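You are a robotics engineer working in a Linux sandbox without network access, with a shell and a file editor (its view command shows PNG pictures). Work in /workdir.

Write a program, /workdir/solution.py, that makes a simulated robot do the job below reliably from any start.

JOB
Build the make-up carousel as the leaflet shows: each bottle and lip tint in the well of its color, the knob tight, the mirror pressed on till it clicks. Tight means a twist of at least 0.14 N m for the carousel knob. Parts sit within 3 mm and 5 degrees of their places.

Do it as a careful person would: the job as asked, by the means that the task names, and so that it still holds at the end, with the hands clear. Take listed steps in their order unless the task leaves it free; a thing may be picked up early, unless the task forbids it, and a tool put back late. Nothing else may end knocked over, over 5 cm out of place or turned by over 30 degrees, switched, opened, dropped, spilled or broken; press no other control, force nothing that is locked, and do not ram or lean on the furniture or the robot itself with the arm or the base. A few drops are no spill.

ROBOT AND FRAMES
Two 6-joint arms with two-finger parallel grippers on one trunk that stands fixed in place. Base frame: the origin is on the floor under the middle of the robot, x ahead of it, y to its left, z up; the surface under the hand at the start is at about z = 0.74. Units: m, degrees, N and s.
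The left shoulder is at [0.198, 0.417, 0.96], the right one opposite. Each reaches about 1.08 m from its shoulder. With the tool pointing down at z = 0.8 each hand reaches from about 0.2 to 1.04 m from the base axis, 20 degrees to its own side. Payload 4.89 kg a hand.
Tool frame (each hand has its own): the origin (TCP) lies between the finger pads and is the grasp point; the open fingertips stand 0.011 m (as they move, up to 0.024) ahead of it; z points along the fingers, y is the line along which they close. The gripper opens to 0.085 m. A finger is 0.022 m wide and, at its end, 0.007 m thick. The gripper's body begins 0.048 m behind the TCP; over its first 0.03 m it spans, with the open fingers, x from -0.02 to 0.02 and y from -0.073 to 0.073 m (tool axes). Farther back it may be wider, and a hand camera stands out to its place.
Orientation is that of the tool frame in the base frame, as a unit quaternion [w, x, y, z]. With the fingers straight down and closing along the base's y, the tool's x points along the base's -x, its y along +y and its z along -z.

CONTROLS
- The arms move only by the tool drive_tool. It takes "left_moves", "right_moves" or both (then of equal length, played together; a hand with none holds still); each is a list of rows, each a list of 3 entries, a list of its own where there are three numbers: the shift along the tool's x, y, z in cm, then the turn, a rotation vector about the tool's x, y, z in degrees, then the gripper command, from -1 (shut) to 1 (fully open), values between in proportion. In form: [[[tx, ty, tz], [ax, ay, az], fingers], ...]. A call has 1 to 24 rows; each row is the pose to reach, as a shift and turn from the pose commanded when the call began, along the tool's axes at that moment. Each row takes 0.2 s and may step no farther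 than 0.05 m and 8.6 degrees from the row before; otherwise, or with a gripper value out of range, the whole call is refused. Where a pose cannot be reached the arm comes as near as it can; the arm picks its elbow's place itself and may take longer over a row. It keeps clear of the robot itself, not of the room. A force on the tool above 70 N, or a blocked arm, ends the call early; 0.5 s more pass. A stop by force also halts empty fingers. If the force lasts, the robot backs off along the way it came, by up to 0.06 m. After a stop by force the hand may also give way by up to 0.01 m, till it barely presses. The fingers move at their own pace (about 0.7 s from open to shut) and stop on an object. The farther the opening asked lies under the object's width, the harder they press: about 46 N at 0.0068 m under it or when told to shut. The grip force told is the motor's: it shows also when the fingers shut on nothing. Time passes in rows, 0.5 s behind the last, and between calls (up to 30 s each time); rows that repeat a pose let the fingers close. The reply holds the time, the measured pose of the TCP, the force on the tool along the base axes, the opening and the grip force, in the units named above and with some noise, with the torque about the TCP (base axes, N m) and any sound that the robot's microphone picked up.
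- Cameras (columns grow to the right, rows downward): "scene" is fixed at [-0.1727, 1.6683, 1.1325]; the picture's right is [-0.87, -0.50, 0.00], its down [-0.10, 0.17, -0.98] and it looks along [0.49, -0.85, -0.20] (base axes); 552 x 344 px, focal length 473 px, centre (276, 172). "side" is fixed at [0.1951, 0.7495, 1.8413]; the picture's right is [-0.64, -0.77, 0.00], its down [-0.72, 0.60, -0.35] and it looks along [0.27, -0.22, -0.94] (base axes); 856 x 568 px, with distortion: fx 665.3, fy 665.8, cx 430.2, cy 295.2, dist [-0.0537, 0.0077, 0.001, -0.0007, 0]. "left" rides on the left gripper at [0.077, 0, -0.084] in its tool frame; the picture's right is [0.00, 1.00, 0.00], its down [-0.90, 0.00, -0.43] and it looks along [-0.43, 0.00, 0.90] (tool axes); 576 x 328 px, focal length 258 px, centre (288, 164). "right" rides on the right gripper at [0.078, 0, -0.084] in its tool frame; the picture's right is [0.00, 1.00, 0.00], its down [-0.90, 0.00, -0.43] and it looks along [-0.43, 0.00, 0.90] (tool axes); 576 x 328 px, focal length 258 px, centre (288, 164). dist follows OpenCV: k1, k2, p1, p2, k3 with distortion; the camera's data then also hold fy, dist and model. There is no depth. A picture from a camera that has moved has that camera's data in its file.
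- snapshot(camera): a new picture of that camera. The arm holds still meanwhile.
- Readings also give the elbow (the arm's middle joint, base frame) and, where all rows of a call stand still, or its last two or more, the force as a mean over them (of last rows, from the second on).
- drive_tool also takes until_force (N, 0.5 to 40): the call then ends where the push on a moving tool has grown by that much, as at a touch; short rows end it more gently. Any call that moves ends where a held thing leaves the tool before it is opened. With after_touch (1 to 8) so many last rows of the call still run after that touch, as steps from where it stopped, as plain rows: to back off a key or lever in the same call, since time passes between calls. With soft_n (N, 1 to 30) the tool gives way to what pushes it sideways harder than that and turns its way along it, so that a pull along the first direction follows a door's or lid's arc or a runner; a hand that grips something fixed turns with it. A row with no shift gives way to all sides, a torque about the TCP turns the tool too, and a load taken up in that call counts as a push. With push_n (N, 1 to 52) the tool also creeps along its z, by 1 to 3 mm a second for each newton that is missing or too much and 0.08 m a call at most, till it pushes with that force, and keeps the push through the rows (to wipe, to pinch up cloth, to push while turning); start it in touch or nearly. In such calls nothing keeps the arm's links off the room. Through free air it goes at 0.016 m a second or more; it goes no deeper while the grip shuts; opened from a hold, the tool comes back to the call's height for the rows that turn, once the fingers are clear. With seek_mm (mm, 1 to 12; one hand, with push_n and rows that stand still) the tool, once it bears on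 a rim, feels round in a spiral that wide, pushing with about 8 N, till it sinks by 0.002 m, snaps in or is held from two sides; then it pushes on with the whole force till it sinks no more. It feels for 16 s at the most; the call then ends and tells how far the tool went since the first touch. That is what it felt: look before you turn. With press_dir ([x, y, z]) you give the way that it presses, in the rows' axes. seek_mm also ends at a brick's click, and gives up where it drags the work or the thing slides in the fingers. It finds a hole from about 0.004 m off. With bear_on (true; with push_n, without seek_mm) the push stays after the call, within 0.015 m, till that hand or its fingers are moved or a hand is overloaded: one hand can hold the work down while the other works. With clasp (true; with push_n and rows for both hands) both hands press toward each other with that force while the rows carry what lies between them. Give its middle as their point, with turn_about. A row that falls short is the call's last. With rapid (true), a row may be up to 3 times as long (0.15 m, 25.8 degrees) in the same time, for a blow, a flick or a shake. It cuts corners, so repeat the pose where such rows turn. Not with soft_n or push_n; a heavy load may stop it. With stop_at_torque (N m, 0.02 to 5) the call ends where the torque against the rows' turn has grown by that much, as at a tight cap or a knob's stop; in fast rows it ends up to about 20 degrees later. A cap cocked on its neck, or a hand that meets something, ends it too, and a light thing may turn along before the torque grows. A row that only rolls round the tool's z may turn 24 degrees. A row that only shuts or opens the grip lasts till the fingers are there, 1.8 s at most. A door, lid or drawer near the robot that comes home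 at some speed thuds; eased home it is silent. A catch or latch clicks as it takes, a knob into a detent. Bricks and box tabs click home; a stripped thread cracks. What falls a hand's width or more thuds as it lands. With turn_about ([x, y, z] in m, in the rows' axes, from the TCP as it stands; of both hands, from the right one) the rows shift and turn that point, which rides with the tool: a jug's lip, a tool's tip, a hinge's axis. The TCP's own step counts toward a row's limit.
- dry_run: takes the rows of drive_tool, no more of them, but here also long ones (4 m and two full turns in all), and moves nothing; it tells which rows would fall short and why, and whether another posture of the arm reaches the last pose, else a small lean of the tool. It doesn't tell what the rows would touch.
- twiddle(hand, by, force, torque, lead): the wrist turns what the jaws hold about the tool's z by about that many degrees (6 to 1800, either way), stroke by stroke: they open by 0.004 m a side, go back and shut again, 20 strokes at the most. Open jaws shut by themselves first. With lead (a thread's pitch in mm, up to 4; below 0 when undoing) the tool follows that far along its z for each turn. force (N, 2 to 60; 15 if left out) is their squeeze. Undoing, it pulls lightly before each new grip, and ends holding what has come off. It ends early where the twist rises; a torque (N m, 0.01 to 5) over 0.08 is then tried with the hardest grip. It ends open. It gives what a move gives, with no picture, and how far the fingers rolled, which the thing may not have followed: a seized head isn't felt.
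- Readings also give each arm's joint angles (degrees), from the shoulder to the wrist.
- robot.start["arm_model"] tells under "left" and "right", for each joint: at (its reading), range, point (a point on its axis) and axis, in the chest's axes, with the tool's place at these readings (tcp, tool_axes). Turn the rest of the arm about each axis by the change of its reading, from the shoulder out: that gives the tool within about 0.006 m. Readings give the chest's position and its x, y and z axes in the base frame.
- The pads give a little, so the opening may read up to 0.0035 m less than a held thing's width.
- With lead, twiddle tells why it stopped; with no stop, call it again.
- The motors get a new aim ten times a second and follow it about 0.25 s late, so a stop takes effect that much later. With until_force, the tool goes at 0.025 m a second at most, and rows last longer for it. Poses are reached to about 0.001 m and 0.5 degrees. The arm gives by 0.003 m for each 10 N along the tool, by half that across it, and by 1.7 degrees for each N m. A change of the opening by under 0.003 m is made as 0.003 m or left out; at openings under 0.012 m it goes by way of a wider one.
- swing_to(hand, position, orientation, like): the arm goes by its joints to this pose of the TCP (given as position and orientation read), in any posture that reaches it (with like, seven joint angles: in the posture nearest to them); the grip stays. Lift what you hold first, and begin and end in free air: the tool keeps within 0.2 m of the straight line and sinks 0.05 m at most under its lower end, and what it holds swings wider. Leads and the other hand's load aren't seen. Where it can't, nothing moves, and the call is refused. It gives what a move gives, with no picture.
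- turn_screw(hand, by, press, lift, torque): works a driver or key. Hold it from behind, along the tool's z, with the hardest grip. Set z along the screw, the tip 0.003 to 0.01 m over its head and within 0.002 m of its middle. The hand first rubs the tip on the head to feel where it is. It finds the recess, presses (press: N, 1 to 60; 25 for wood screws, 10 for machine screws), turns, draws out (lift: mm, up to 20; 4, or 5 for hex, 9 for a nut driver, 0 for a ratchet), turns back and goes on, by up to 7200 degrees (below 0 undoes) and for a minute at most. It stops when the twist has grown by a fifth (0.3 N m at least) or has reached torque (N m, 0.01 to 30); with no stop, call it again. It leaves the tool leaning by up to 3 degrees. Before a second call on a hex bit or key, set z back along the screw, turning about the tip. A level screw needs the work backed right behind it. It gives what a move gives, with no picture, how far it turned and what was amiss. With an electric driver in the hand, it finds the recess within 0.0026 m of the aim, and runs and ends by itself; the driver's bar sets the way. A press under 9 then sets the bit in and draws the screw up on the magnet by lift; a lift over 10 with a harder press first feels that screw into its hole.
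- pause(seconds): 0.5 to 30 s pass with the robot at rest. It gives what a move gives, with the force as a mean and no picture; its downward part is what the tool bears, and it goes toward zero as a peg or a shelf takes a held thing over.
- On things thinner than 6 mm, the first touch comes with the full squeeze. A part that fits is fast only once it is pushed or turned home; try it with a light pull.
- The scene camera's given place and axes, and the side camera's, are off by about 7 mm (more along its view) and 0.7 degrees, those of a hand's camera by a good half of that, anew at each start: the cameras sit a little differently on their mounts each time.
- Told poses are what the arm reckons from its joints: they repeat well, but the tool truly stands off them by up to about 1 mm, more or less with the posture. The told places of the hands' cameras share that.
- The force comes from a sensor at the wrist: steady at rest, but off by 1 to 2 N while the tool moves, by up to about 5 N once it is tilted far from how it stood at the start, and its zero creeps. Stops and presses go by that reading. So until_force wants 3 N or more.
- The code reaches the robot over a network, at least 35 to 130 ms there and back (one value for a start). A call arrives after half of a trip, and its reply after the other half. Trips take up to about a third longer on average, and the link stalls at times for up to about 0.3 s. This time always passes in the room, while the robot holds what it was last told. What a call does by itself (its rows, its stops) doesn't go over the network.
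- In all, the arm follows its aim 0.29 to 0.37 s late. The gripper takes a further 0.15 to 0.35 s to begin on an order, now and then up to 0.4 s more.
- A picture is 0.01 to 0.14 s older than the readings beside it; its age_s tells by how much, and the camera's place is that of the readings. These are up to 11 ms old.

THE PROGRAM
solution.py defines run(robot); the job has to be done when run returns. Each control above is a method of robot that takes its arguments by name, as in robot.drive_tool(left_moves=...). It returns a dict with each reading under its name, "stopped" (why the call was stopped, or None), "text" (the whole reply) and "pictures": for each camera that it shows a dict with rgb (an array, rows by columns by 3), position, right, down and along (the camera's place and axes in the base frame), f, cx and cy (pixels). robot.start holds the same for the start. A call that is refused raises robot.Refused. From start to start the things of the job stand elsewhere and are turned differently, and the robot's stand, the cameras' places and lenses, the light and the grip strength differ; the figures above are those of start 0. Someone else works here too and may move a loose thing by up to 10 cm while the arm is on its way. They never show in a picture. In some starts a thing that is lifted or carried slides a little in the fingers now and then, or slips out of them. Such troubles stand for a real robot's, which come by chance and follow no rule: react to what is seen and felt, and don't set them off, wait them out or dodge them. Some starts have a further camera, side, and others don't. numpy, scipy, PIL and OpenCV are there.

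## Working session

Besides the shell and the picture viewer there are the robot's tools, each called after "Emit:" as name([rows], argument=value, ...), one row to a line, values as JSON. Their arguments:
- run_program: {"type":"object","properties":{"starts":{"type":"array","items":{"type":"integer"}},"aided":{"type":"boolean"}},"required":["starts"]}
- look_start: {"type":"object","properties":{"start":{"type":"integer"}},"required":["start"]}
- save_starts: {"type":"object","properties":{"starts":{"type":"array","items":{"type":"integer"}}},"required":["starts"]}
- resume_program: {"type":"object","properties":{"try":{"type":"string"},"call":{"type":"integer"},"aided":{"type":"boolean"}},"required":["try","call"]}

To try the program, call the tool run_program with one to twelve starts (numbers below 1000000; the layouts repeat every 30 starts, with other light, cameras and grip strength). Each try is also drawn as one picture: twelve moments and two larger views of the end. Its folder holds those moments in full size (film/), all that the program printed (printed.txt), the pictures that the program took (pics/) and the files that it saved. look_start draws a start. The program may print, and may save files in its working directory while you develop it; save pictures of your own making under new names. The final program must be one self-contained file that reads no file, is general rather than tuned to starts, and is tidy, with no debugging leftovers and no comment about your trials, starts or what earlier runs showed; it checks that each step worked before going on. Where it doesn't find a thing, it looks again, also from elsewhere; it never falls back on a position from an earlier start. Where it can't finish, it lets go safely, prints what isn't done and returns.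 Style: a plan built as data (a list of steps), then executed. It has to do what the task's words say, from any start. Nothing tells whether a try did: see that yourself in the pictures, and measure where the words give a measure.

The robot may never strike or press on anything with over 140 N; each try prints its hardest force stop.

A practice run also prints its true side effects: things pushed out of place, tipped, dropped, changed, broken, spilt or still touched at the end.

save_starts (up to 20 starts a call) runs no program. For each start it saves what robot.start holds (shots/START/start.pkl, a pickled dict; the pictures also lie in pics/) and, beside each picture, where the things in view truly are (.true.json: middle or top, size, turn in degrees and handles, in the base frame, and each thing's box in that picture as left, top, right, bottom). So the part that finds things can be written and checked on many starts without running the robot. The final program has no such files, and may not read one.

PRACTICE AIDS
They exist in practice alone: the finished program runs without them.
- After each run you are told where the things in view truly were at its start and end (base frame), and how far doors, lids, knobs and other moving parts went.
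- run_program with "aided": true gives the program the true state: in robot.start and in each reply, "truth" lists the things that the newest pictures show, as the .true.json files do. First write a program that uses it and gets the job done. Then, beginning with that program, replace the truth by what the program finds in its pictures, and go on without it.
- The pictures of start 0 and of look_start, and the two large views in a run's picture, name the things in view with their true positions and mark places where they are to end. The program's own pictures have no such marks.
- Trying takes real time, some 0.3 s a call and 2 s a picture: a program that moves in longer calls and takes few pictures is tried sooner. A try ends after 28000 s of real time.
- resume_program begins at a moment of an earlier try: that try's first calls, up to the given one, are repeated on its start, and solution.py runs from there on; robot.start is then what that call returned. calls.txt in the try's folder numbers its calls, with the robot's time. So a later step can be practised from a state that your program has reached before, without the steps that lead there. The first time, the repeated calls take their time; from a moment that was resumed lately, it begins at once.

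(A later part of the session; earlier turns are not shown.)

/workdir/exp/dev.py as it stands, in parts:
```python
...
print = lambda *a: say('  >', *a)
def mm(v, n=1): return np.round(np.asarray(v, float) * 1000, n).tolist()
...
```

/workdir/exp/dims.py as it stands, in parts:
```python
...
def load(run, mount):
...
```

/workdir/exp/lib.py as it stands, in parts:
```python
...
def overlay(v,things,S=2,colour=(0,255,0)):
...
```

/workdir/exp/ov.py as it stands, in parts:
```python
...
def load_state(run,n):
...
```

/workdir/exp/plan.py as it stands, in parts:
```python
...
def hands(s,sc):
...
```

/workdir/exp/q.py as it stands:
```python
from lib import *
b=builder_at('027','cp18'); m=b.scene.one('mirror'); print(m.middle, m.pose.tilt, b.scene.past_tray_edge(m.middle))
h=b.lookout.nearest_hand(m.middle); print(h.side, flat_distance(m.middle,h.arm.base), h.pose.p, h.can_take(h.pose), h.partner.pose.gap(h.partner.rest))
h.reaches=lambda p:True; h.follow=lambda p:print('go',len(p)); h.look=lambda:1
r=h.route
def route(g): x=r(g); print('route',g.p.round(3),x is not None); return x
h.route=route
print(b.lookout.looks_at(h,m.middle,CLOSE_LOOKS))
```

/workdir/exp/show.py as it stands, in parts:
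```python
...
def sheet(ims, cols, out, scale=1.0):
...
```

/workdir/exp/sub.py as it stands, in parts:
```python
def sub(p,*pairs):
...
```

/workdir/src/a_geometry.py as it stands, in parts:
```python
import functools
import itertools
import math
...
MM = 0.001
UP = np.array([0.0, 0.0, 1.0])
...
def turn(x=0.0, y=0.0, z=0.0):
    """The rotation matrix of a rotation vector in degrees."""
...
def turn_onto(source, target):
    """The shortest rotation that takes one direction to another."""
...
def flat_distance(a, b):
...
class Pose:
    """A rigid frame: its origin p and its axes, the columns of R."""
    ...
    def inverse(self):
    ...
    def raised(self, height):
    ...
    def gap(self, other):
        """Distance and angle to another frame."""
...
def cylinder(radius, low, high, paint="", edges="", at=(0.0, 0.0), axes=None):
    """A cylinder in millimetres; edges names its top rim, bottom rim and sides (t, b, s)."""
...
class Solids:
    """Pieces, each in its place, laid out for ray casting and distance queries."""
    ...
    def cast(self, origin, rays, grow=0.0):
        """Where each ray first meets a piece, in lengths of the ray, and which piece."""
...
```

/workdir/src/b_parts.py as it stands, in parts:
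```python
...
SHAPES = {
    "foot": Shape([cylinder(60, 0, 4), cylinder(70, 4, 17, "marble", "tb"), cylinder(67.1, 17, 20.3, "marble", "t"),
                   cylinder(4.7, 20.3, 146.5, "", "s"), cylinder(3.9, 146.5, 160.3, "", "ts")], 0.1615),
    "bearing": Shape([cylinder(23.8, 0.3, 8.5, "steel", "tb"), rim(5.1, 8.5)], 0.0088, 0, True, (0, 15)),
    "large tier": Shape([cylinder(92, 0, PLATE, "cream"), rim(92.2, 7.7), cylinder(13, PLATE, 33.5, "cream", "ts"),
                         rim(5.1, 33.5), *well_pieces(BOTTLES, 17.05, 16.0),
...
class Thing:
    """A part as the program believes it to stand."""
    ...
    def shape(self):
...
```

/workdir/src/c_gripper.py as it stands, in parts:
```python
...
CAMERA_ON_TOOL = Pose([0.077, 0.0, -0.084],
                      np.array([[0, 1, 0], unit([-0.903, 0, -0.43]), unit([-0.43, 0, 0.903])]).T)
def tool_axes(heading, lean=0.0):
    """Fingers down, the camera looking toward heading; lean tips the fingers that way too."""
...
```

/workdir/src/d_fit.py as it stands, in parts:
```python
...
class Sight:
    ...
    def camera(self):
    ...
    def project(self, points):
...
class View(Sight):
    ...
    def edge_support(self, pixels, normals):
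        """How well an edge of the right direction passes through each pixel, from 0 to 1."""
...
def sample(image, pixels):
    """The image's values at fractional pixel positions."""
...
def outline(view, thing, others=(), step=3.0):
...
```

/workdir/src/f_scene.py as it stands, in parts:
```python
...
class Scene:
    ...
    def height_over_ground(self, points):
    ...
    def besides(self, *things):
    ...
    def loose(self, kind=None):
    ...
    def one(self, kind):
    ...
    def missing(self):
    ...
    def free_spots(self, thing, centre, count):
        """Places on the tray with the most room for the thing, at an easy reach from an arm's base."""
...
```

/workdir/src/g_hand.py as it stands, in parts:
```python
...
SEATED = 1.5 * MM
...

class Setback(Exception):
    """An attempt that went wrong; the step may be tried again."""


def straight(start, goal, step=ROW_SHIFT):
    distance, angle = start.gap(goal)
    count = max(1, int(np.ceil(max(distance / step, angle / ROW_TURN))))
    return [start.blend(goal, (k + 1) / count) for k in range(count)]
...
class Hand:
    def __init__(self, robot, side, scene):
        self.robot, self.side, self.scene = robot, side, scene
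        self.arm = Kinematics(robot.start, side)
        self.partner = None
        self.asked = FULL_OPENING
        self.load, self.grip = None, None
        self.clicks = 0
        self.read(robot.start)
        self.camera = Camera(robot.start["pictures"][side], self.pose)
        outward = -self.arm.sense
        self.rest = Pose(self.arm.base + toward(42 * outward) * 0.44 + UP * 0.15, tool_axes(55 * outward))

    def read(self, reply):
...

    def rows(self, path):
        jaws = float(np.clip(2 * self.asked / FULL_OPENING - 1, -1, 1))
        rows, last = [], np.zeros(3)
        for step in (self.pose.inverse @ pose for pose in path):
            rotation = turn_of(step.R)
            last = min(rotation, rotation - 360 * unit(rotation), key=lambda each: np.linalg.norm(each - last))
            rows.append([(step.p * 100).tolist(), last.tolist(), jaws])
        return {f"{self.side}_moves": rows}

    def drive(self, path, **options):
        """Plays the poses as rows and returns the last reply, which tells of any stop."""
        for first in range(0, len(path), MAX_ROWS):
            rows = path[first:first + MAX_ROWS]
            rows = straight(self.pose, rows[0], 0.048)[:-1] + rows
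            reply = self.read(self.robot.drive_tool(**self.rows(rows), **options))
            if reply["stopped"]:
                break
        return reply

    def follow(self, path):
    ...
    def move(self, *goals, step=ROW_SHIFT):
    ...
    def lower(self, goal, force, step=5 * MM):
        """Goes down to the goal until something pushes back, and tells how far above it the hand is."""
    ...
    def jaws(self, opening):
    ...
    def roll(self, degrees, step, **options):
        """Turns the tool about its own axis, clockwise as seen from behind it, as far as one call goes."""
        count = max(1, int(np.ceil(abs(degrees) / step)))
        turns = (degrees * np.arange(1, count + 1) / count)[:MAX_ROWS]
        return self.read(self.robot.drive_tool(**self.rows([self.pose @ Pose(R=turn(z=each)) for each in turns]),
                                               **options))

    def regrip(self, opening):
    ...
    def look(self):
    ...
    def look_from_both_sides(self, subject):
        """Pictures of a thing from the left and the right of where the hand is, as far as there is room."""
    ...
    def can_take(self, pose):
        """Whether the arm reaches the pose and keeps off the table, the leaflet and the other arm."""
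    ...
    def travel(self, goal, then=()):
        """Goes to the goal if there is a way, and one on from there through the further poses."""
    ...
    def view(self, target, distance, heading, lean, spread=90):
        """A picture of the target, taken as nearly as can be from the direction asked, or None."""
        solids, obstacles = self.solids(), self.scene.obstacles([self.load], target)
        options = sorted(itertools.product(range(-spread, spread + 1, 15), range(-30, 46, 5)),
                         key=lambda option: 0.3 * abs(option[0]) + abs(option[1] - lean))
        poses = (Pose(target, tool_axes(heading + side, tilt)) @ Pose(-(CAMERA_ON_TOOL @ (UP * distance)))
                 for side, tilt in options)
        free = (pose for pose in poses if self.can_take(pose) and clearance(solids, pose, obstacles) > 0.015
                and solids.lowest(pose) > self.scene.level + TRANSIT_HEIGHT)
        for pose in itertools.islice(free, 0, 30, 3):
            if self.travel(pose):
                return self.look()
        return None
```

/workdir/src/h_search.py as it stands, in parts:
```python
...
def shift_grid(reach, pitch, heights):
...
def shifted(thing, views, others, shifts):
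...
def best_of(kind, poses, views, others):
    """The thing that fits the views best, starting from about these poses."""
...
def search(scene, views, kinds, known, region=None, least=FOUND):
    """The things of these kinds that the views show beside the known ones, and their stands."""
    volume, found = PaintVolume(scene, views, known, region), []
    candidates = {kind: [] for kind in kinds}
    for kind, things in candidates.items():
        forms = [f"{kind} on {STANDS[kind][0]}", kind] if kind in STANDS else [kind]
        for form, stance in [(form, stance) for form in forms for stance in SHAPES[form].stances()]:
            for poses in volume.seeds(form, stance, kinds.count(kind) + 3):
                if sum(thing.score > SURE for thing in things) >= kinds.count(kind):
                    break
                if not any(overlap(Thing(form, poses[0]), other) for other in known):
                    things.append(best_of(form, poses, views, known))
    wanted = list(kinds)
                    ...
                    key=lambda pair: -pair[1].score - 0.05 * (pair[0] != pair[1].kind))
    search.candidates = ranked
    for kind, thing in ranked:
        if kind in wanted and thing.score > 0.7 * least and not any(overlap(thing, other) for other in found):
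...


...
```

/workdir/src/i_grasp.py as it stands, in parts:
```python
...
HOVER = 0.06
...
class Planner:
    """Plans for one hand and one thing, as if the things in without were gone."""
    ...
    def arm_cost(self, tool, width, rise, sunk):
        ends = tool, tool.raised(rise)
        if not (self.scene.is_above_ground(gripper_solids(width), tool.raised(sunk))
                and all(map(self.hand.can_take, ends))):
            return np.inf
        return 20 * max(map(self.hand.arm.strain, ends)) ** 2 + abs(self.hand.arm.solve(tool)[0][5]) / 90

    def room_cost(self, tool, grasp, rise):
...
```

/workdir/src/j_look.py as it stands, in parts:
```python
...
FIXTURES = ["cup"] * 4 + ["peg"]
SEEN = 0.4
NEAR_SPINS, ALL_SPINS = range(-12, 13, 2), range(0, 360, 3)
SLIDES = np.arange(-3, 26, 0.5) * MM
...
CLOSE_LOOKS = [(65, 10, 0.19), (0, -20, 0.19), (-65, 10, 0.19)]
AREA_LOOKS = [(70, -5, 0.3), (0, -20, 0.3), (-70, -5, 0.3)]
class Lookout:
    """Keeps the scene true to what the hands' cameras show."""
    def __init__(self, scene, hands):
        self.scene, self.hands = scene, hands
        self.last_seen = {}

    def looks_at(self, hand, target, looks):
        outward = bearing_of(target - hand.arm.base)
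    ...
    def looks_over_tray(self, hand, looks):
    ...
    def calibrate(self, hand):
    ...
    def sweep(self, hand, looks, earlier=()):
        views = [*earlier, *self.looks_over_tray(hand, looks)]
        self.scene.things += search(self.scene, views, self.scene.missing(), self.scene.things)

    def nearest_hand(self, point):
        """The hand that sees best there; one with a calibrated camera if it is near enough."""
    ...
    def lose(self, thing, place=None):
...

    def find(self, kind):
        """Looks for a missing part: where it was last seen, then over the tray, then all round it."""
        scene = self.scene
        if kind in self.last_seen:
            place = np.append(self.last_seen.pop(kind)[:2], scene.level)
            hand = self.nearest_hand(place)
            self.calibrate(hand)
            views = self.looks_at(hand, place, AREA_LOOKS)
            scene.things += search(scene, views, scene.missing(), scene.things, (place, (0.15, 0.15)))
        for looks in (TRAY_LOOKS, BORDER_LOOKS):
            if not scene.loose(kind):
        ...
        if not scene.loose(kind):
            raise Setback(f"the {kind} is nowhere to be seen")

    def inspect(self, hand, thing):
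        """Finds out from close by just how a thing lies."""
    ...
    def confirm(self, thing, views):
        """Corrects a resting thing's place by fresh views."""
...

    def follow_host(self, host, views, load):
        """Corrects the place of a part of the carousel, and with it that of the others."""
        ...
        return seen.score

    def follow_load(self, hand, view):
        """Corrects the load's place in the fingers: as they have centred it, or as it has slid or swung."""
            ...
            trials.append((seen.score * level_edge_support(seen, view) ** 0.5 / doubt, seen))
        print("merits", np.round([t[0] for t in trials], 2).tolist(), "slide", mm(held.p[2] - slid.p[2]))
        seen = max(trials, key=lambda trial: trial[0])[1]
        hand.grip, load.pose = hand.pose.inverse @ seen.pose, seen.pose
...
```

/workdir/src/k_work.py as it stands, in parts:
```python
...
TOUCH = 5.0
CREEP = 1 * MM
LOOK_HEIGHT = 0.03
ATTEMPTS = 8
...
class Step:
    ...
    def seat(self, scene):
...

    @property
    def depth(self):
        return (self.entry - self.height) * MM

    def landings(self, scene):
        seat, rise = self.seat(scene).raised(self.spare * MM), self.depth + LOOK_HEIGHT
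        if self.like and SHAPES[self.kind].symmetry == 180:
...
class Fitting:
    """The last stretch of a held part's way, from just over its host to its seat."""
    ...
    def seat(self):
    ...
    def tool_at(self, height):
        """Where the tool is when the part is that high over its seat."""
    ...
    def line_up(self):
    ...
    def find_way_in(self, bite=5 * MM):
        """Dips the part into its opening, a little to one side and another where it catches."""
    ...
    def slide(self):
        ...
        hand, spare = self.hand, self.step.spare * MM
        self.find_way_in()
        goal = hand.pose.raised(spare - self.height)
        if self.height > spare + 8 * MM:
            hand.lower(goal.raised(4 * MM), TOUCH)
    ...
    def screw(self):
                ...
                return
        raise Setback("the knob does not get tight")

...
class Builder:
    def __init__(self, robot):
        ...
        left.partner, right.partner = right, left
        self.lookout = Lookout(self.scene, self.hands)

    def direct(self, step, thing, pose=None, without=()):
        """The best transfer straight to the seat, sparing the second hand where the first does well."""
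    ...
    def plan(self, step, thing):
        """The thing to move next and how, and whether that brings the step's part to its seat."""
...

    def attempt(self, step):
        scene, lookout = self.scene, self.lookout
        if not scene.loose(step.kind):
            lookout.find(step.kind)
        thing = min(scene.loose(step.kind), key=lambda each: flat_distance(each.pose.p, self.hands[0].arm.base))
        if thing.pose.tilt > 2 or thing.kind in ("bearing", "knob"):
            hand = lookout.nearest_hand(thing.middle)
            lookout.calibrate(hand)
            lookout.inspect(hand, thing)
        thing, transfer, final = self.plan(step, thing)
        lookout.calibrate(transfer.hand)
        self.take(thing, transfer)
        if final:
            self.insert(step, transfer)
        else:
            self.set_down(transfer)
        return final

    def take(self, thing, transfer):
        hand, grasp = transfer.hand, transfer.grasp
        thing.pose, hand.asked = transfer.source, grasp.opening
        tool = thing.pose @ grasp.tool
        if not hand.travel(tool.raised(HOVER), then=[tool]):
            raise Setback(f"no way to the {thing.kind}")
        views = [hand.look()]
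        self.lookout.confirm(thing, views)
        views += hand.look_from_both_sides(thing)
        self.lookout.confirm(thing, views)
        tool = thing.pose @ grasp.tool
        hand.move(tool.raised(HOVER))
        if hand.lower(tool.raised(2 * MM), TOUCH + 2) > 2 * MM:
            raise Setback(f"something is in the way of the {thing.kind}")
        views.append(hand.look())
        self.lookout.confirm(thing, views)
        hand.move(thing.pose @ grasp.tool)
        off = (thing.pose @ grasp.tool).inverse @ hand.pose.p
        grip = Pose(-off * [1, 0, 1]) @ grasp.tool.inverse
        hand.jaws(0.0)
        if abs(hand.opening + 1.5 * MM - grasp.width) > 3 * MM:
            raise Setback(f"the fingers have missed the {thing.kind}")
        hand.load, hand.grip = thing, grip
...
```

```bash
cd /workdir; python3 - <<'E'
import sys,re; sys.path.insert(0,'exp')
from sub import sub
sub('src/h_search.py',("    search.candidates = ranked\n",""))
sub('src/g_hand.py',
('''        poses = (Pose(target, tool_axes(heading + side, tilt)) @ Pose(-(CAMERA_ON_TOOL @ (UP * distance)))
                 for side, tilt in options)
''','''        poses = (Pose(target, tool_axes(heading + side, tilt)) @ Pose(-(CAMERA_ON_TOOL @ (UP * (distance + back))))
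                 for side, tilt in options for back in (0.0, 0.02, 0.06))
'''),
('''key=lambda option: 0.3 * abs(option[0]) + abs(option[1] - lean))''','''key=lambda option: 0.3 * abs(option[0]) + abs(option[1] - lean))'''),
('''        for pose in itertools.islice(free, 0, 30, 3):''','''        for pose in itertools.islice(free, 0, 70, 7):'''),
('''class Setback(Exception):
    """An attempt that went wrong; the step may be tried again."""
''','''class Setback(Exception):
    """An attempt that went wrong; the step may be tried again."""


class Failure(Exception):
    """A step that cannot be done."""
'''),
('''            reply = self.read(self.robot.drive_tool(**self.rows(rows), **options))
            if reply["stopped"]:
                break
        return reply
''','''            reply = self.play(rows, **options)
            if reply["stopped"]:
                break
        return reply
'''),
('''    def drive(self, path, **options):
''','''    def play(self, rows, **options):
        try:
            reply = self.read(self.robot.drive_tool(**self.rows(rows), **options))
        except self.robot.Refused as refusal:
            raise Setback(f"a move was refused: {refusal}") from refusal
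        if self.load and self.is_empty:
            raise Setback(f"the {self.load.kind} has slipped out of the fingers")
        return reply

    def drive(self, path, **options):
'''),
('''    def rows(self, path):
''','''    @property
    def is_empty(self):
        return self.opening < 1.5 * MM

    def rows(self, path):
'''),
('''        return self.read(self.robot.drive_tool(**self.rows([self.pose @ Pose(R=turn(z=each)) for each in turns]),
                                               **options))
''','''        return self.play([self.pose @ Pose(R=turn(z=each)) for each in turns], **options)
'''))
sub('src/j_look.py',
('''        print("merits", np.round([t[0] for t in trials], 2).tolist(), "slide", mm(held.p[2] - slid.p[2]))
''',''),
('''SEEN = 0.4
''','''GONE, SEEN = 0.2, 0.4
'''),
('''        self.last_seen = {}
''','''        self.last_seen = {}
        self.doubts = collections.Counter()
'''),
('''    def find(self, kind):
        """Looks for a missing part: where it was last seen, then over the tray, then all round it."""
        scene = self.scene
        if kind in self.last_seen:
            place = np.append(self.last_seen.pop(kind)[:2], scene.level)
            hand = self.nearest_hand(place)
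            self.calibrate(hand)
            views = self.looks_at(hand, place, AREA_LOOKS)
            scene.things += search(scene, views, scene.missing(), scene.things, (place, (0.15, 0.15)))
        for looks''','''    def audit(self, views, spared=None):
        """Strikes off the loose parts that the views show to be gone, and tells which."""
        gone = []
        for thing in self.scene.loose():
            if thing is not spared and thing.kind != "foot" and self.doubts[thing.kind] < 2:
                others = self.scene.besides(thing)
                showing = [view for view in views
                           if outline(view, thing, [other.placed for other in others], 6.0).share > 0.6]
                if showing and shifted(thing, showing, others, shift_grid(3, 1.5, [0])).score < GONE:
                    self.doubts[thing.kind] += 1
                    self.lose(thing)
                    gone.append(thing)
        return gone

    def look_around(self, place):
        """Brings all that lies round a place up to date."""
        place = np.append(place[:2], self.scene.level)
        hand = self.nearest_hand(place)
        self.calibrate(hand)
        views = self.looks_at(hand, place, AREA_LOOKS)
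        self.audit(views)
        self.scene.things += search(self.scene, views, self.scene.missing(), self.scene.things, (place, (0.16, 0.16)))

    def find(self, kind):
        """Looks for lost parts where they were last seen, and for this kind also over the tray and all round it."""
        scene = self.scene
        while self.last_seen:
            lost, place = self.last_seen.popitem()
            if lost in scene.missing():
                self.look_around(place)
        for looks'''),
('''        views = [*earlier, *self.looks_over_tray(hand, looks)]
''','''        views = [*earlier, *self.looks_over_tray(hand, looks)]
        self.audit(views)
'''),
('''            raise Setback(f"the {kind} is nowhere to be seen")
''','''            raise Setback(f"the {kind} is nowhere to be seen")
'''),
('''    def follow_host(self, host, views, load):''','''    def shows_seated(self, hand, thing):
        """Whether pictures show a part where it was put: one from here, or else some from close by."""
        for looks in (None, CLOSE_LOOKS):
            views = self.looks_at(hand, thing.middle, looks) if looks else [hand.look()]
            seen = best_of(thing.kind, [thing.pose], views, self.scene.besides(thing))
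            print("seated", thing.kind, round(seen.score, 2), mm(seen.pose.p - thing.pose.p), mm(seen.pose.p - self.scene.one("foot").pose.p)[2])
            if seen.score > SEEN and thing.pose.gap(seen.pose)[0] < 3 * MM:
                return True
        return False

    def follow_host(self, host, views, load):'''))
sub('src/a_geometry.py',("import functools\n","import collections\nimport functools\n"))
s=open('src/k_work.py').read()
a=s.index('    def attempt(self, step):')
s=s[:a]+'''    def attempt(self, step):
        """Moves one part, and tells whether that has brought the step's part to its seat."""
        scene, lookout = self.scene, self.lookout
        lookout.find(step.kind)
        thing = min(scene.loose(step.kind), key=lambda each: flat_distance(each.pose.p, self.hands[0].arm.base))
        if thing.pose.tilt > 2 or thing.kind in ("bearing", "knob"):
            hand = lookout.nearest_hand(thing.middle)
            lookout.calibrate(hand)
            lookout.inspect(hand, thing)
        thing, transfer, final = self.plan(step, thing)
        lookout.calibrate(transfer.hand)
        self.transfer = transfer
        self.take(thing, transfer)
        if final:
            self.insert(step, transfer)
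        else:
            self.set_down(transfer)
        return final

    def take(self, thing, transfer):
        hand, grasp = transfer.hand, transfer.grasp
        thing.pose, hand.asked = transfer.source, grasp.opening
        tool = thing.pose @ grasp.tool
        if not hand.travel(tool.raised(HOVER), then=[tool]):
            hand.shunned.append(tool)
            raise Setback(f"no way to the {thing.kind}")
        views = [hand.look()]
        self.lookout.confirm(thing, views)
        views += hand.look_from_both_sides(thing)
        self.lookout.confirm(thing, views)
        for other in self.lookout.audit(views, thing):
            raise Setback(f"the {other.kind} is no longer where it was")
        tool = thing.pose @ grasp.tool
        hand.move(tool.raised(HOVER))
        if hand.lower(tool.raised(2 * MM), TOUCH + 2) > 2 * MM:
            hand.shunned.append(tool)
            self.lookout.lose(thing)
            raise Setback(f"something is in the way of the {thing.kind}")
        views.append(hand.look())
        self.lookout.confirm(thing, views)
        hand.move(thing.pose @ grasp.tool)
        off = (thing.pose @ grasp.tool).inverse @ hand.pose.p
        grip = Pose(-off * [1, 0, 1]) @ grasp.tool.inverse
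        hand.jaws(0.0)
        if abs(hand.opening + 0.5 * MM - grasp.width) > 2.5 * MM:
            self.lookout.lose(thing)
            raise Setback(f"the fingers have missed the {thing.kind}")
        hand.load, hand.grip = thing, grip
        hand.move(hand.pose.raised(0.025), step=0.01)
        self.lookout.follow_load(hand, hand.look())

    def let_go(self, transfer, rise):
        hand = transfer.hand
        hand.load = None
        hand.jaws(transfer.grasp.opening)
        hand.drive(straight(hand.pose, hand.pose.raised(rise), 0.02))

    def set_down(self, transfer):
        hand = transfer.hand
        tool = transfer.goal @ hand.grip.inverse
        if not hand.travel(tool.raised(0.03), then=[tool]):
            hand.shunned.append(tool)
            raise Setback(f"no way to set the {hand.load.kind} down")
        hand.lower(tool.raised(4 * MM), TOUCH)
        hand.lower(tool.raised(-3 * MM), 3.0, CREEP)
        thing = hand.load
        self.let_go(transfer, HOVER)
        if thing.pose.tilt < 45:
            spot = np.append(thing.pose.p[:2], self.scene.level)
            thing.pose = Pose(spot, turn_onto(thing.pose.axis, UP) @ thing.pose.R)

    def insert(self, step, transfer):
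        hand, thing = transfer.hand, transfer.hand.load
        fitting, rise = Fitting(step, transfer, self.lookout), step.depth + LOOK_HEIGHT
        if not hand.travel(fitting.tool_at(rise), then=[fitting.tool_at(0.0)]):
            hand.shunned.append(fitting.tool_at(0.0))
            raise Setback(f"no way to the {step.host}")
        try:
            fitting.line_up()
            getattr(fitting, step.finish)()
        except Setback as setback:
            if not (hand.is_empty and step.finish == "slide"):
                hand.drive(straight(hand.pose, hand.pose.raised(max(0.0, rise - fitting.height)), 0.01))
                raise
            print(setback)
        thing.host, thing.pose = self.scene.one(step.host), fitting.seat
        self.let_go(transfer, rise - fitting.height)
        if not self.lookout.shows_seated(hand, thing):
            self.lookout.lose(thing)
            raise Setback(f"the {thing.kind} is not on its seat")

    def put_away(self, transfer):
        """Lays the load on a free spot of the tray, tilted as it lay before."""
        hand, thing = transfer.hand, transfer.hand.load
        planner = Planner(hand, thing)
        for spot, yaw in itertools.product(self.scene.free_spots(thing, hand.arm.base, 6), range(0, 360, 45)):
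            rest = Pose(spot, turn(z=yaw) @ transfer.source.R)
            rest = rest.raised(-self.scene.height_over_ground(rest @ thing.shape.cloud))
            tool = rest @ hand.grip.inverse
            if (hand.can_take(tool) and planner.room_cost(tool, transfer.grasp, HOVER) < np.inf
                    and hand.travel(tool.raised(0.04), then=[tool])):
                hand.lower(tool.raised(-0.03), 3.0, 2 * MM)
                self.let_go(transfer, HOVER)
                self.lookout.lose(thing)
                return
        raise Failure(f"there is no room to put the {thing.kind} down")

    def recover(self):
        """Gets the working hand empty and clear after a setback."""
        if self.transfer:
            hand = self.transfer.hand
            try:
                if hand.load and not hand.is_empty:
                    self.put_away(self.transfer)
            except Setback as setback:
                print(setback)
                return self.recover()
            if hand.load:
                self.lookout.lose(hand.load)
            self.let_go(self.transfer, 0.03)
            self.transfer = None

    def perform(self, step):
        for hand in self.hands:
            hand.shunned.clear()
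        for _ in range(ATTEMPTS):
            try:
                if self.attempt(step):
                    self.transfer = None
                    return
            except Setback as setback:
                print(f"Trying again: {setback}.")
                self.recover()
        raise Failure(f"the {step.kind} could not be put in its place")


'''
open('src/k_work.py','w').write(s)
sub('src/k_work.py',
("        self.lookout = Lookout(self.scene, self.hands)\n","        self.lookout = Lookout(self.scene, self.hands)\n        self.transfer = None\n"),
('''        self.find_way_in()
        hand.lower(self.tool_at(SEATED), 3.0, CREEP)
''','''        self.find_way_in(3.4 * MM)
        hand.lower(self.tool_at(SEATED), 3.0, CREEP)
'''),
('''        raise Setback("the knob does not get tight")''','''        raise Failure("the knob does not get tight")'''))
sub('src/g_hand.py',("        self.clicks = 0\n","        self.clicks, self.shunned = 0, []\n"))
sub('src/i_grasp.py',('''        ends = tool, tool.raised(rise)
''','''        ends = tool, tool.raised(rise)
        if any(distance < 0.03 and angle < 20 for distance, angle in map(tool.gap, self.hand.shunned)):
            return np.inf
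'''))
E
./build.sh exp/dev.py; echo '{"until":18,"text":200,"resume":"027_start1","step":18}' > dev.json; cd exp; OMP_NUM_THREADS=1 python q.py | head
```

```text
[ 0.61891344 -0.0790732   0.75757103] 96.21329532358497 -0.05992976152865104
left 0.749230620280765 [0.7862 0.1961 0.9722] True (0.0004121309774707427, 0.2570143519913106)
route [ 0.59  -0.091  0.859] True
go 12
route [ 0.637 -0.095  0.861] True
go 16
route [ 0.628 -0.049  0.859] True
go 30
[1, 1, 1]
```

Emit:
resume_program(try="027_start1", call=472, aided=true)

```text
start 1: the program ran to its end; ended at 1012 s after 113 calls; force stops 1, the hardest at 89 N; side effects: mc knob on the floor; picture: runs/028_start1/film.png
truly, at the start (base frame, m): carousel foot middle [0.774, 0.16, 0.829], turned -135.0 degrees; turntable bearing middle [0.735, 0.388, 0.752], turned -163.0 degrees; large carousel tier middle [0.95, 0.315, 0.765], turned -135.0 degrees; carousel divider middle [0.509, -0.064, 0.773], turned -135.0 degrees; carousel divider middle [0.535, -0.089, 0.773], turned -135.0 degrees; carousel divider middle [0.56, -0.115, 0.773], turned -135.0 degrees; carousel divider middle [0.585, -0.14, 0.773], turned -135.0 degrees; red nail lacquer middle [0.675, 0.244, 0.779], turned 154.0 degrees; teal nail lacquer middle [0.887, 0.516, 0.779], turned 167.0 degrees; yellow nail lacquer middle [0.716, 0.283, 0.779], turned -133.0 degrees; blue nail lacquer middle [0.876, 0.439, 0.779], turned -135.0 degrees; carousel spacer middle [0.561, 0.006, 0.771], turned -160.0 degrees; small carousel tier middle [0.682, -0.003, 0.767], turned -135.0 degrees; pink lip tint middle [0.387, 0.017, 0.781], turned 138.0 degrees; orange lip tint middle [0.615, 0.273, 0.781], turned 146.0 degrees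; purple lip tint middle [0.438, 0.074, 0.781], turned -111.0 degrees
truly, at the end (base frame, m): carousel foot middle [0.74, 0.144, 0.829], turned -131.0 degrees; large carousel tier middle [0.74, 0.144, 0.794], turned -155.0 degrees; carousel divider middle [0.49, -0.095, 0.773], turned -131.0 degrees; carousel divider middle [0.517, -0.119, 0.773], turned -131.0 degrees; carousel divider middle [0.544, -0.143, 0.773], turned -131.0 degrees; carousel divider middle [0.571, -0.166, 0.773], turned -131.0 degrees; red nail lacquer middle [0.717, 0.084, 0.813], turned 178.0 degrees; teal nail lacquer middle [0.827, 0.509, 0.779], turned 170.0 degrees; yellow nail lacquer middle [0.747, 0.338, 0.762], turned 59.0 degrees; blue nail lacquer middle [0.822, 0.431, 0.779], turned -131.0 degrees; carousel spacer middle [0.74, 0.144, 0.834], turned -101.0 degrees; small carousel tier middle [0.74, 0.144, 0.876], turned 148.0 degrees; pink lip tint middle [0.363, -0.023, 0.781], turned 142.0 degrees; orange lip tint middle [0.573, 0.248, 0.781], turned 150.0 degrees; purple lip tint middle [0.409, 0.038, 0.781], turned -107.0 degrees; brown lip tint middle [0.777, 0.271, 0.781], turned -56.0 degrees
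EXC run_path>.Failure: the mirror could not be put in its place
```

```bash
cd /workdir; ./lg 028 260 | tail -50
```

```text
seen mirror 0.57 [-26.22,-11.66,3.4] [0.2,1.7,-2.6] t96
take #481 mirror left c6 lean -98 world 3/1 tip [0,-5.0,4.0] gap 6
seen mirror 0.61 [0.01,-0.26,-0.26] [0,0,0.1] t96
seen mirror 0.57 [-0.08,-1.82,0.26] [1.8,1.1,1.9] t95
! take the divider is no longer where it was
> Trying again: the divider is no longer where it was.
seen mirror 0.62 [2.48,-0.81,1.79] [-2.2,-3.9,0.2] t96
take #508 mirror left c6 lean -98 world 4/1 tip [0,-5.0,4.0] gap 6
seen mirror 0.61 [-0.07,-2.7,-0.17] [-0.1,0.1,1.5] t96
seen mirror 0.60 [-0.07,0.39,-0.61] [3.4,-0.7,1.4] t96
#517 uf7.0 z=781.6 F=[-0.4,1.1,0.9] w=29.9 | stops so far: 1,the hardest at 89 N
seen mirror 0.58 [0.1,-0.2,0.05] [-0.8,1.1,0.5] t95
! take the fingers have missed the mirror
> Trying again: the fingers have missed the mirror.
seen mirror 0.60 [0.72,-0.05,-1.71] [-4.6,-0.5,-1.1] t98
> Trying again: there is no way to take the mirror.
seen mirror 0.61 [0.12,-0.16,-0.05] [-1.0,0.6,0.3] t98
> Trying again: there is no way to take the mirror.
seen mirror 0.60 [0.16,0.05,-0.34] [-0.6,0,-0.2] t98
> Trying again: there is no way to take the mirror.
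seen mirror 0.59 [0.03,-0.11,-0.08] [0.2,-0.2,0] t98
> Trying again: there is no way to take the mirror.
seen mirror 0.59 [0.12,-0.27,-0.13] [-0.6,0.7,0.2] t97
> Trying again: there is no way to take the mirror.
seen mirror 0.63 [-1.0,0.85,3.64] [2.7,3.9,-0.3] t93
> Trying again: there is no way to take the mirror.
p is s for s in done) else perform(step)
~~~~~~~^^^^^^
File "solution.py",line 2215,in g
try: r = f(self,*a,**k)
~^^^^^^^^^^^^^^^
File "solution.py",line 2143,in perform
raise Failure(f"the {step.kind} could not be put in its place")
<run_path>.Failure: the mirror could not be put in its place

END t=1012 cpu=2438 wall=3096 {'dry_run': 124,'drive_tool': 95,'snapshot': 16}
```

```bash
cd /workdir; head -8 runs/028_start1/log.txt | cut -c1-250; sed -n '360,372p;470,484p' runs/028_start1/calls.txt | tr '\n' ';'; echo; sed -n '360,372p' runs/027_start1/calls.txt | tr '\n' ';'; ls runs/028_start1/film; cat runs/028_start1/printed.txt | head
```

```text
  seen mirror 0.57 [-26.22, -11.66, 3.4] [0.2, 1.7, -2.6] t96
  take #481 mirror left c6 lean -98 world 3/1 tip [-0.0, -5.0, 4.0] gap 6
  seen mirror 0.61 [0.01, -0.26, -0.26] [-0.0, 0.0, 0.1] t96
  seen mirror 0.57 [-0.08, -1.82, 0.26] [1.8, 1.1, 1.9] t95
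  ! take the divider is no longer where it was
  > Trying again: the divider is no longer where it was.
  seen mirror 0.62 [2.48, -0.81, 1.79] [-2.2, -3.9, 0.2] t96
  take #508 mirror left c6 lean -98 world 4/1 tip [-0.0, -5.0, 4.0] gap 6
360 531.5 s drive_tool;361 532.4 s drive_tool;362 533.3 s drive_tool;363 534.3 s drive_tool;364 535.8 s drive_tool;365 537.3 s drive_tool;366 538.9 s drive_tool;367 539.9 s pause;368 540.4 s dry_run;369 545.6 s drive_tool;370 546.5 s drive_tool;371 546.5 s snapshot;372 548.7 s drive_tool;470 684.1 s drive_tool;471 685.6 s drive_tool;472 686.7 s pause;473 686.9 s dry_run;474 691.0 s drive_tool;475 691.0 s snapshot;476 691.2 s dry_run;477 694.1 s drive_tool;478 694.2 s snapshot;479 694.3 s dry_run;480 697.2 s drive_tool;481 697.2 s snapshot;482 720.0 s dry_run;483 724.5 s drive_tool;484 724.6 s snapshot;
360 538.8 s drive_tool;361 540.0 s drive_tool;362 541.0 s drive_tool;363 542.0 s drive_tool;364 543.5 s drive_tool;365 544.8 s drive_tool;366 546.3 s drive_tool;367 547.4 s pause;368 547.9 s dry_run;369 553.0 s drive_tool;370 555.8 s drive_tool;371 555.9 s snapshot;372 558.2 s drive_tool;00_364s.png
01_405s.png
02_428s.png
03_477s.png
04_531s.png
05_590s.png
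06_624s.png
07_697s.png
08_774s.png
09_882s.png
10_929s.png
11_1012s.png
EXC run_path>.Failure: the mirror could not be put in its place
```

View /workdir/runs/028_start1/film.png

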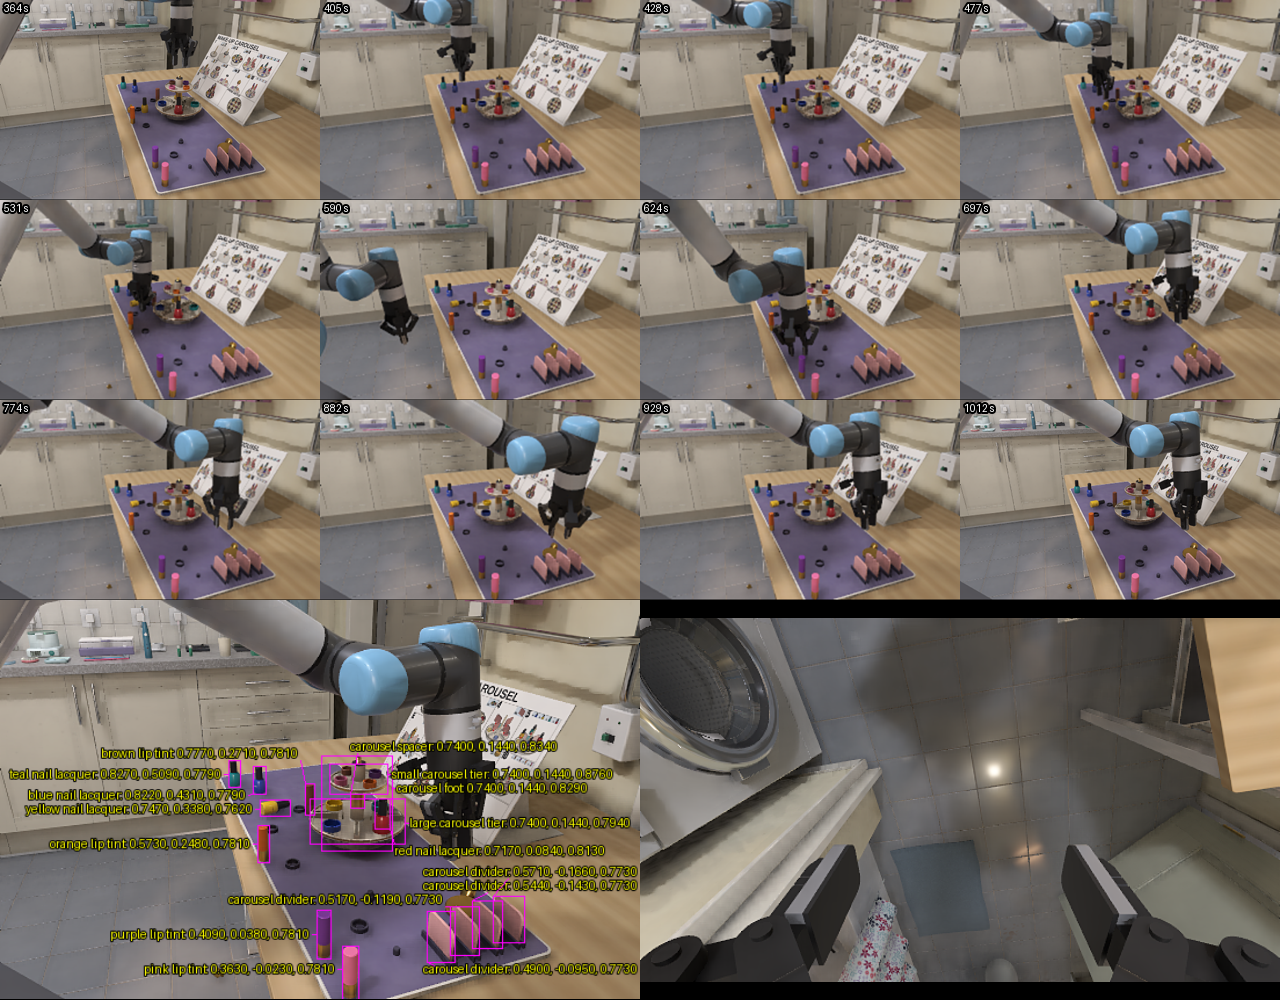

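```bash
cd /workdir; python3 - <<'E'
def L(r): return [(int(l.split()[0]),float(l.split()[1]),l.split()[3]) for l in open(f'runs/{r}_start1/calls.txt') if l[0].isdigit()]
a,b=L('027'),L('028'); n=0
for i in range(1,330):
    da,db=a[i][1]-a[i-1][1],b[i][1]-b[i-1][1]
    if abs(da-db)>0.35 and n<14: print(a[i],'%.1f %.1f'%(da,db)); n+=1
print([(x[0],x[1],y[1]) for x,y in zip(a,b) if x[0] in(136,200,258,270,280,285,290)])
E
sed -n '276,290p' runs/028_start1/calls.txt | tr '\n' ';'; head -3 runs/028_start1/calls.txt
```

```text
(283, 392.4, 'drive_tool') 2.7 1.6
(294, 404.3, 'drive_tool') 2.1 2.5
(298, 408.7, 'drive_tool') 1.8 2.3
(306, 419.0, 'drive_tool') 2.0 2.4
(310, 423.4, 'drive_tool') 1.8 2.3
(318, 433.8, 'drive_tool') 1.9 2.3
(323, 441.0, 'drive_tool') 1.4 2.5
(324, 443.8, 'drive_tool') 2.8 2.4
(328, 452.5, 'drive_tool') 2.2 1.5
(329, 459.2, 'drive_tool') 6.7 4.5
[(136, 204.2, 204.2), (200, 291.2, 291.2), (258, 365.1, 365.1), (270, 377.2, 377.2), (280, 389.3, 389.3), (285, 393.6, 392.5), (290, 399.2, 398.1)]
276 384.4 s drive_tool;277 384.6 s snapshot;278 385.9 s drive_tool;279 387.8 s drive_tool;280 389.3 s drive_tool;281 389.4 s snapshot;282 389.7 s dry_run;283 391.3 s drive_tool;284 392.4 s drive_tool;285 392.5 s snapshot;286 394.0 s drive_tool;287 394.1 s snapshot;288 395.2 s drive_tool;289 395.2 s snapshot;290 398.1 s drive_tool;1 0.1 s dry_run
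2 5.2 s drive_tool
3 6.1 s drive_tool
```

```bash
cd /workdir/exp; export OMP_NUM_THREADS=1 OPENBLAS_NUM_THREADS=1; python ov.py 028 "[10,11,12,13,14,16]" 3 2.2 "(188,70,388,260)"
```

```text
(no output)
```

View /workdir/pics/a.png

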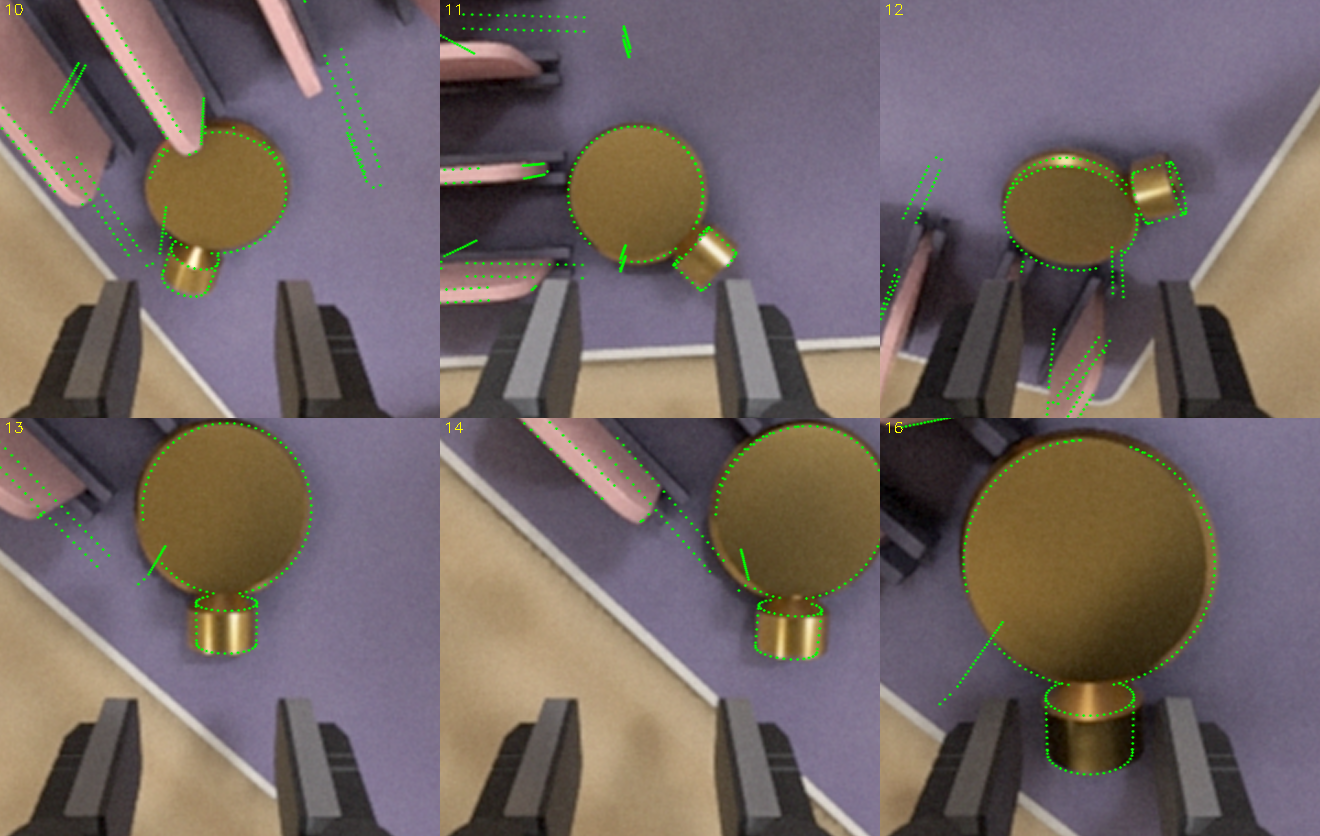

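```bash
cd /workdir/exp; export OMP_NUM_THREADS=1 OPENBLAS_NUM_THREADS=1; cat > dm3.py <<'E'
from ov import *
from scipy.optimize import minimize
run='028_start1'; V=[load_state(run,n)[0] for n in (1,2,3,4,5,6,10,11,12,13,14,15,16)]
m=[t for t in load_state(run,16)[1] if t.kind=='mirror'][0]
def shape(x):
    rs,hs,R,t,c=x[:5]
    SHAPES['mirror'].pieces=[cylinder(rs,0,hs,'gold','tbs'),cylinder(5,hs,18,'gold'),cylinder(R,-t,t,'gold','tb',(0,0,c),turn(x=90))]
def pose(x): return m.pose@Pose(np.array(x[5:8])*MM,turn(*x[8:11]))
def cost(x):
    shape(x); th=Thing('mirror',pose(x)); s=[]
    for v in V:
        e=outline(v,th,step=2.0); s.append(v.edge_support(e.pixels,e.normals))
    return -np.hstack(s).mean()
for x0 in ([11.3,13.3,25.3,2.7,41],[11,12.5,24.6,3,41],[11.6,14,25.8,2,41.5]):
    x=np.r_[x0,np.zeros(6)]
    for _ in range(2): r=minimize(cost,x,method='Nelder-Mead',options=dict(maxfev=400,initial_simplex=np.vstack([x,x+np.diag([.6]*8+[2]*3)]))); x=r.x
    print(x.round(2),round(r.fun,3),pose(x).tilt, mm(pose(x).p[2]))
shape(x); ims=[]
for v in (V[-1],V[8],V[2],V[6]):
    c=v.project(m.middle); k=int(0.04*258/np.linalg.norm(v.camera.p-m.middle)); sc=200/k
    for T in ([],[Thing('mirror',pose(x))]):
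        im=overlay(v,T,sc); x0,y0=((c-k)*sc).astype(int); ims.append(cv2.resize(im[y0:y0+400,x0:x0+400],(330,330)))
sheet(ims,4,'/workdir/pics/a.png')
E
time python dm3.py
```

```text
[10.34 11.9  25.15  2.26 40.48 -1.19  0.58  0.85  2.13  2.02 -4.98] -0.625 98.38472743286322 761.2
[10.33 12.1  25.03  2.35 40.67 -1.02  0.6   0.71  1.79  1.63 -3.87] -0.629 98.066045754759 761.2
[10.38 12.04 25.28 -0.09 39.88 -1.35 -0.75  0.84 -2.35  2.38 -4.59] -0.682 93.88637949970172 759.9
real	0m33.504s
user	0m33.261s
sys	0m0.240s
```

View /workdir/pics/a.png

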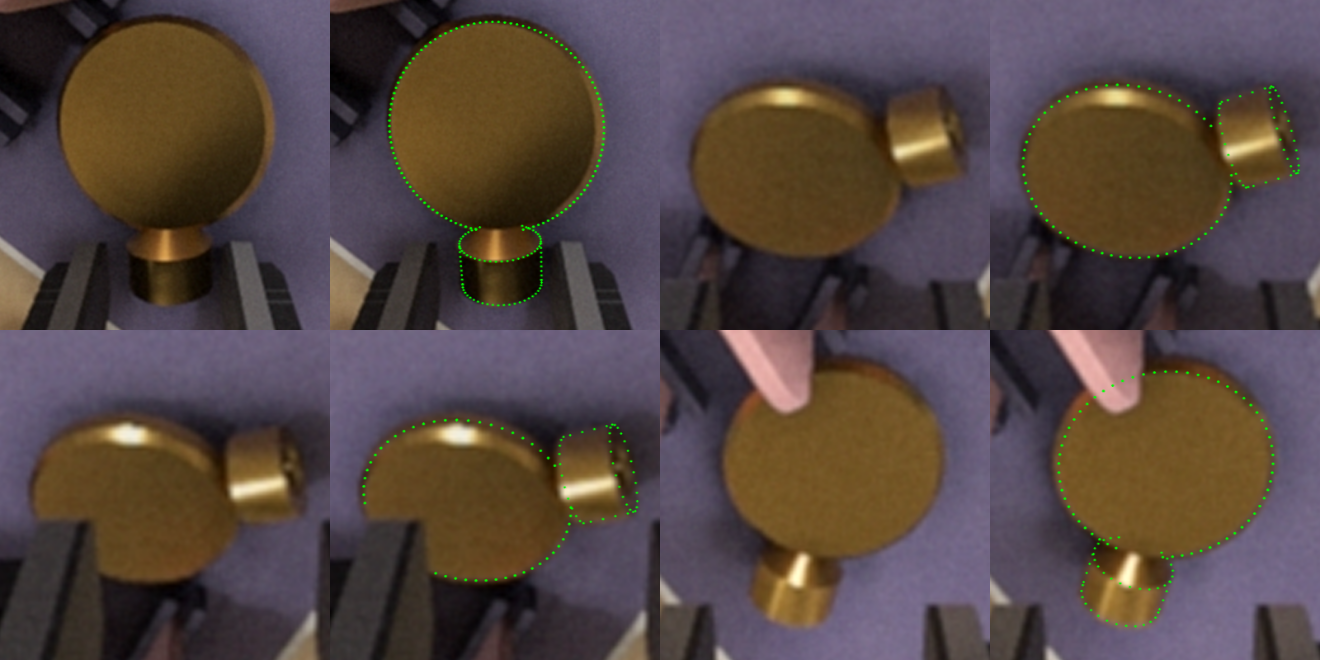

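```bash
cd /workdir/exp; export OMP_NUM_THREADS=1 OPENBLAS_NUM_THREADS=1; cat > dm3.py <<'E'
from ov import *
from scipy.optimize import least_squares
run='028_start1'; V=[load_state(run,n)[0] for n in (1,2,3,4,5,6,10,11,12,13,14,15,16)]
T=load_state(run,16)[1]; m=[t for t in T if t.kind=='mirror'][0]
# silhouette points of the gold region against the tray
P=[]
for v in V:
    rgb=cv2.GaussianBlur(v.raw.astype(np.float32),(0,0),0.6); g=(rgb[...,1]-0.8*rgb[...,2])/(rgb.sum(2)+20)
    e=outline(v,m,step=2.0); sol=Solids(m.placed); px=e.pixels; n=e.normals
    hit=[np.isfinite(sol.cast(v.camera.p,v.rays(px+s*2*n))[0]) for s in(1,-1)]; k=hit[0]!=hit[1]; n=np.where(hit[0][:,None],-n,n)[k]; px=px[k]
    offs=np.arange(-5,9,.25); pts=px[:,None]+offs[:,None]*n[:,None]
    col=sample(rgb,pts); out=col[:,-4:].mean(1); tray=(out[:,2]>out[:,1]*1.08)&(out[:,0]<out[:,2])
    d=col[...,1]-col[...,2]*(out[:,1]/out[:,2])[:,None]; keep=[]
    for i in np.where(tray)[0]:
        j=np.where(d[i]>8)[0]
        if len(j)==0 or j[-1]>len(offs)-6: continue
        top=d[i,max(0,j[-1]-7):j[-1]+1].max(); j=np.where(d[i]>top/2)[0][-1]; keep.append(pts[i,j]+.125*n[i])
    P.append(v.rays(np.array(keep)))
def sdf(q,x):
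    rs,hs,R,t,c,f=x[:6]; r=np.hypot(q[...,0],q[...,1]); z=q[...,2]
    def rb(a,b,f): a=a+f;b=b+f; return np.hypot(np.maximum(a,0),np.maximum(b,0))+np.minimum(np.maximum(a,b),0)-f
    s=rb(r-rs,np.abs(z-hs/2)-hs/2,0.5); cone=np.maximum((r-rs+(z-hs)*1.2)/1.56,np.abs(z-hs-3)-3)
    return np.minimum(np.minimum(s,cone),rb(np.hypot(q[...,0],z-c)-R,np.abs(q[...,1])-t,f))
def pose(x): return m.pose@Pose(np.array(x[6:9])*MM,turn(*x[9:12]))
def res(x):
    inv=pose(x).inverse; out=[]
    for v,rays in zip(V,P):
        d0=(v.camera.inverse@m.middle)[2]; ts=d0+np.arange(-0.04,0.04,0.001)
        out.append(sdf((inv@(v.camera.p+rays[:,None]*ts[:,None]))*1e3,x).min(1))
    return np.hstack(out)
r=least_squares(res,np.r_[11,12,25.5,3.3,40.5,1.5,np.zeros(6)],loss='cauchy',f_scale=.4,diff_step=None,x_scale=1); x=r.x
print(x.round(2),np.median(np.abs(r.fun)),len(r.fun),pose(x).tilt,mm(pose(x).p[2]-.748), (pose(x).R[2]).round(3))
i=0
for p in P: print(len(p),np.median(np.abs(r.fun[i:i+len(p)])).round(2),end='; '); i+=len(p)
E
time python dm3.py
```

```text
[ 1.083e+01  1.216e+01  2.722e+01  2.500e-01  4.139e+01 -8.800e-01
 -9.100e-01  3.000e-02  1.500e-01  4.700e-01  1.570e+00 -4.770e+00] 0.12537712280654445 2017 96.76688913997016 12.8 [ 0.041  0.992 -0.118]
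155 0.14; 130 0.14; 97 0.12; 180 0.11; 175 0.11; 164 0.15; 139 0.11; 118 0.11; 130 0.11; 153 0.14; 190 0.11; 177 0.14; 209 0.14; 
real	0m5.384s
user	0m5.294s
sys	0m0.088s
```

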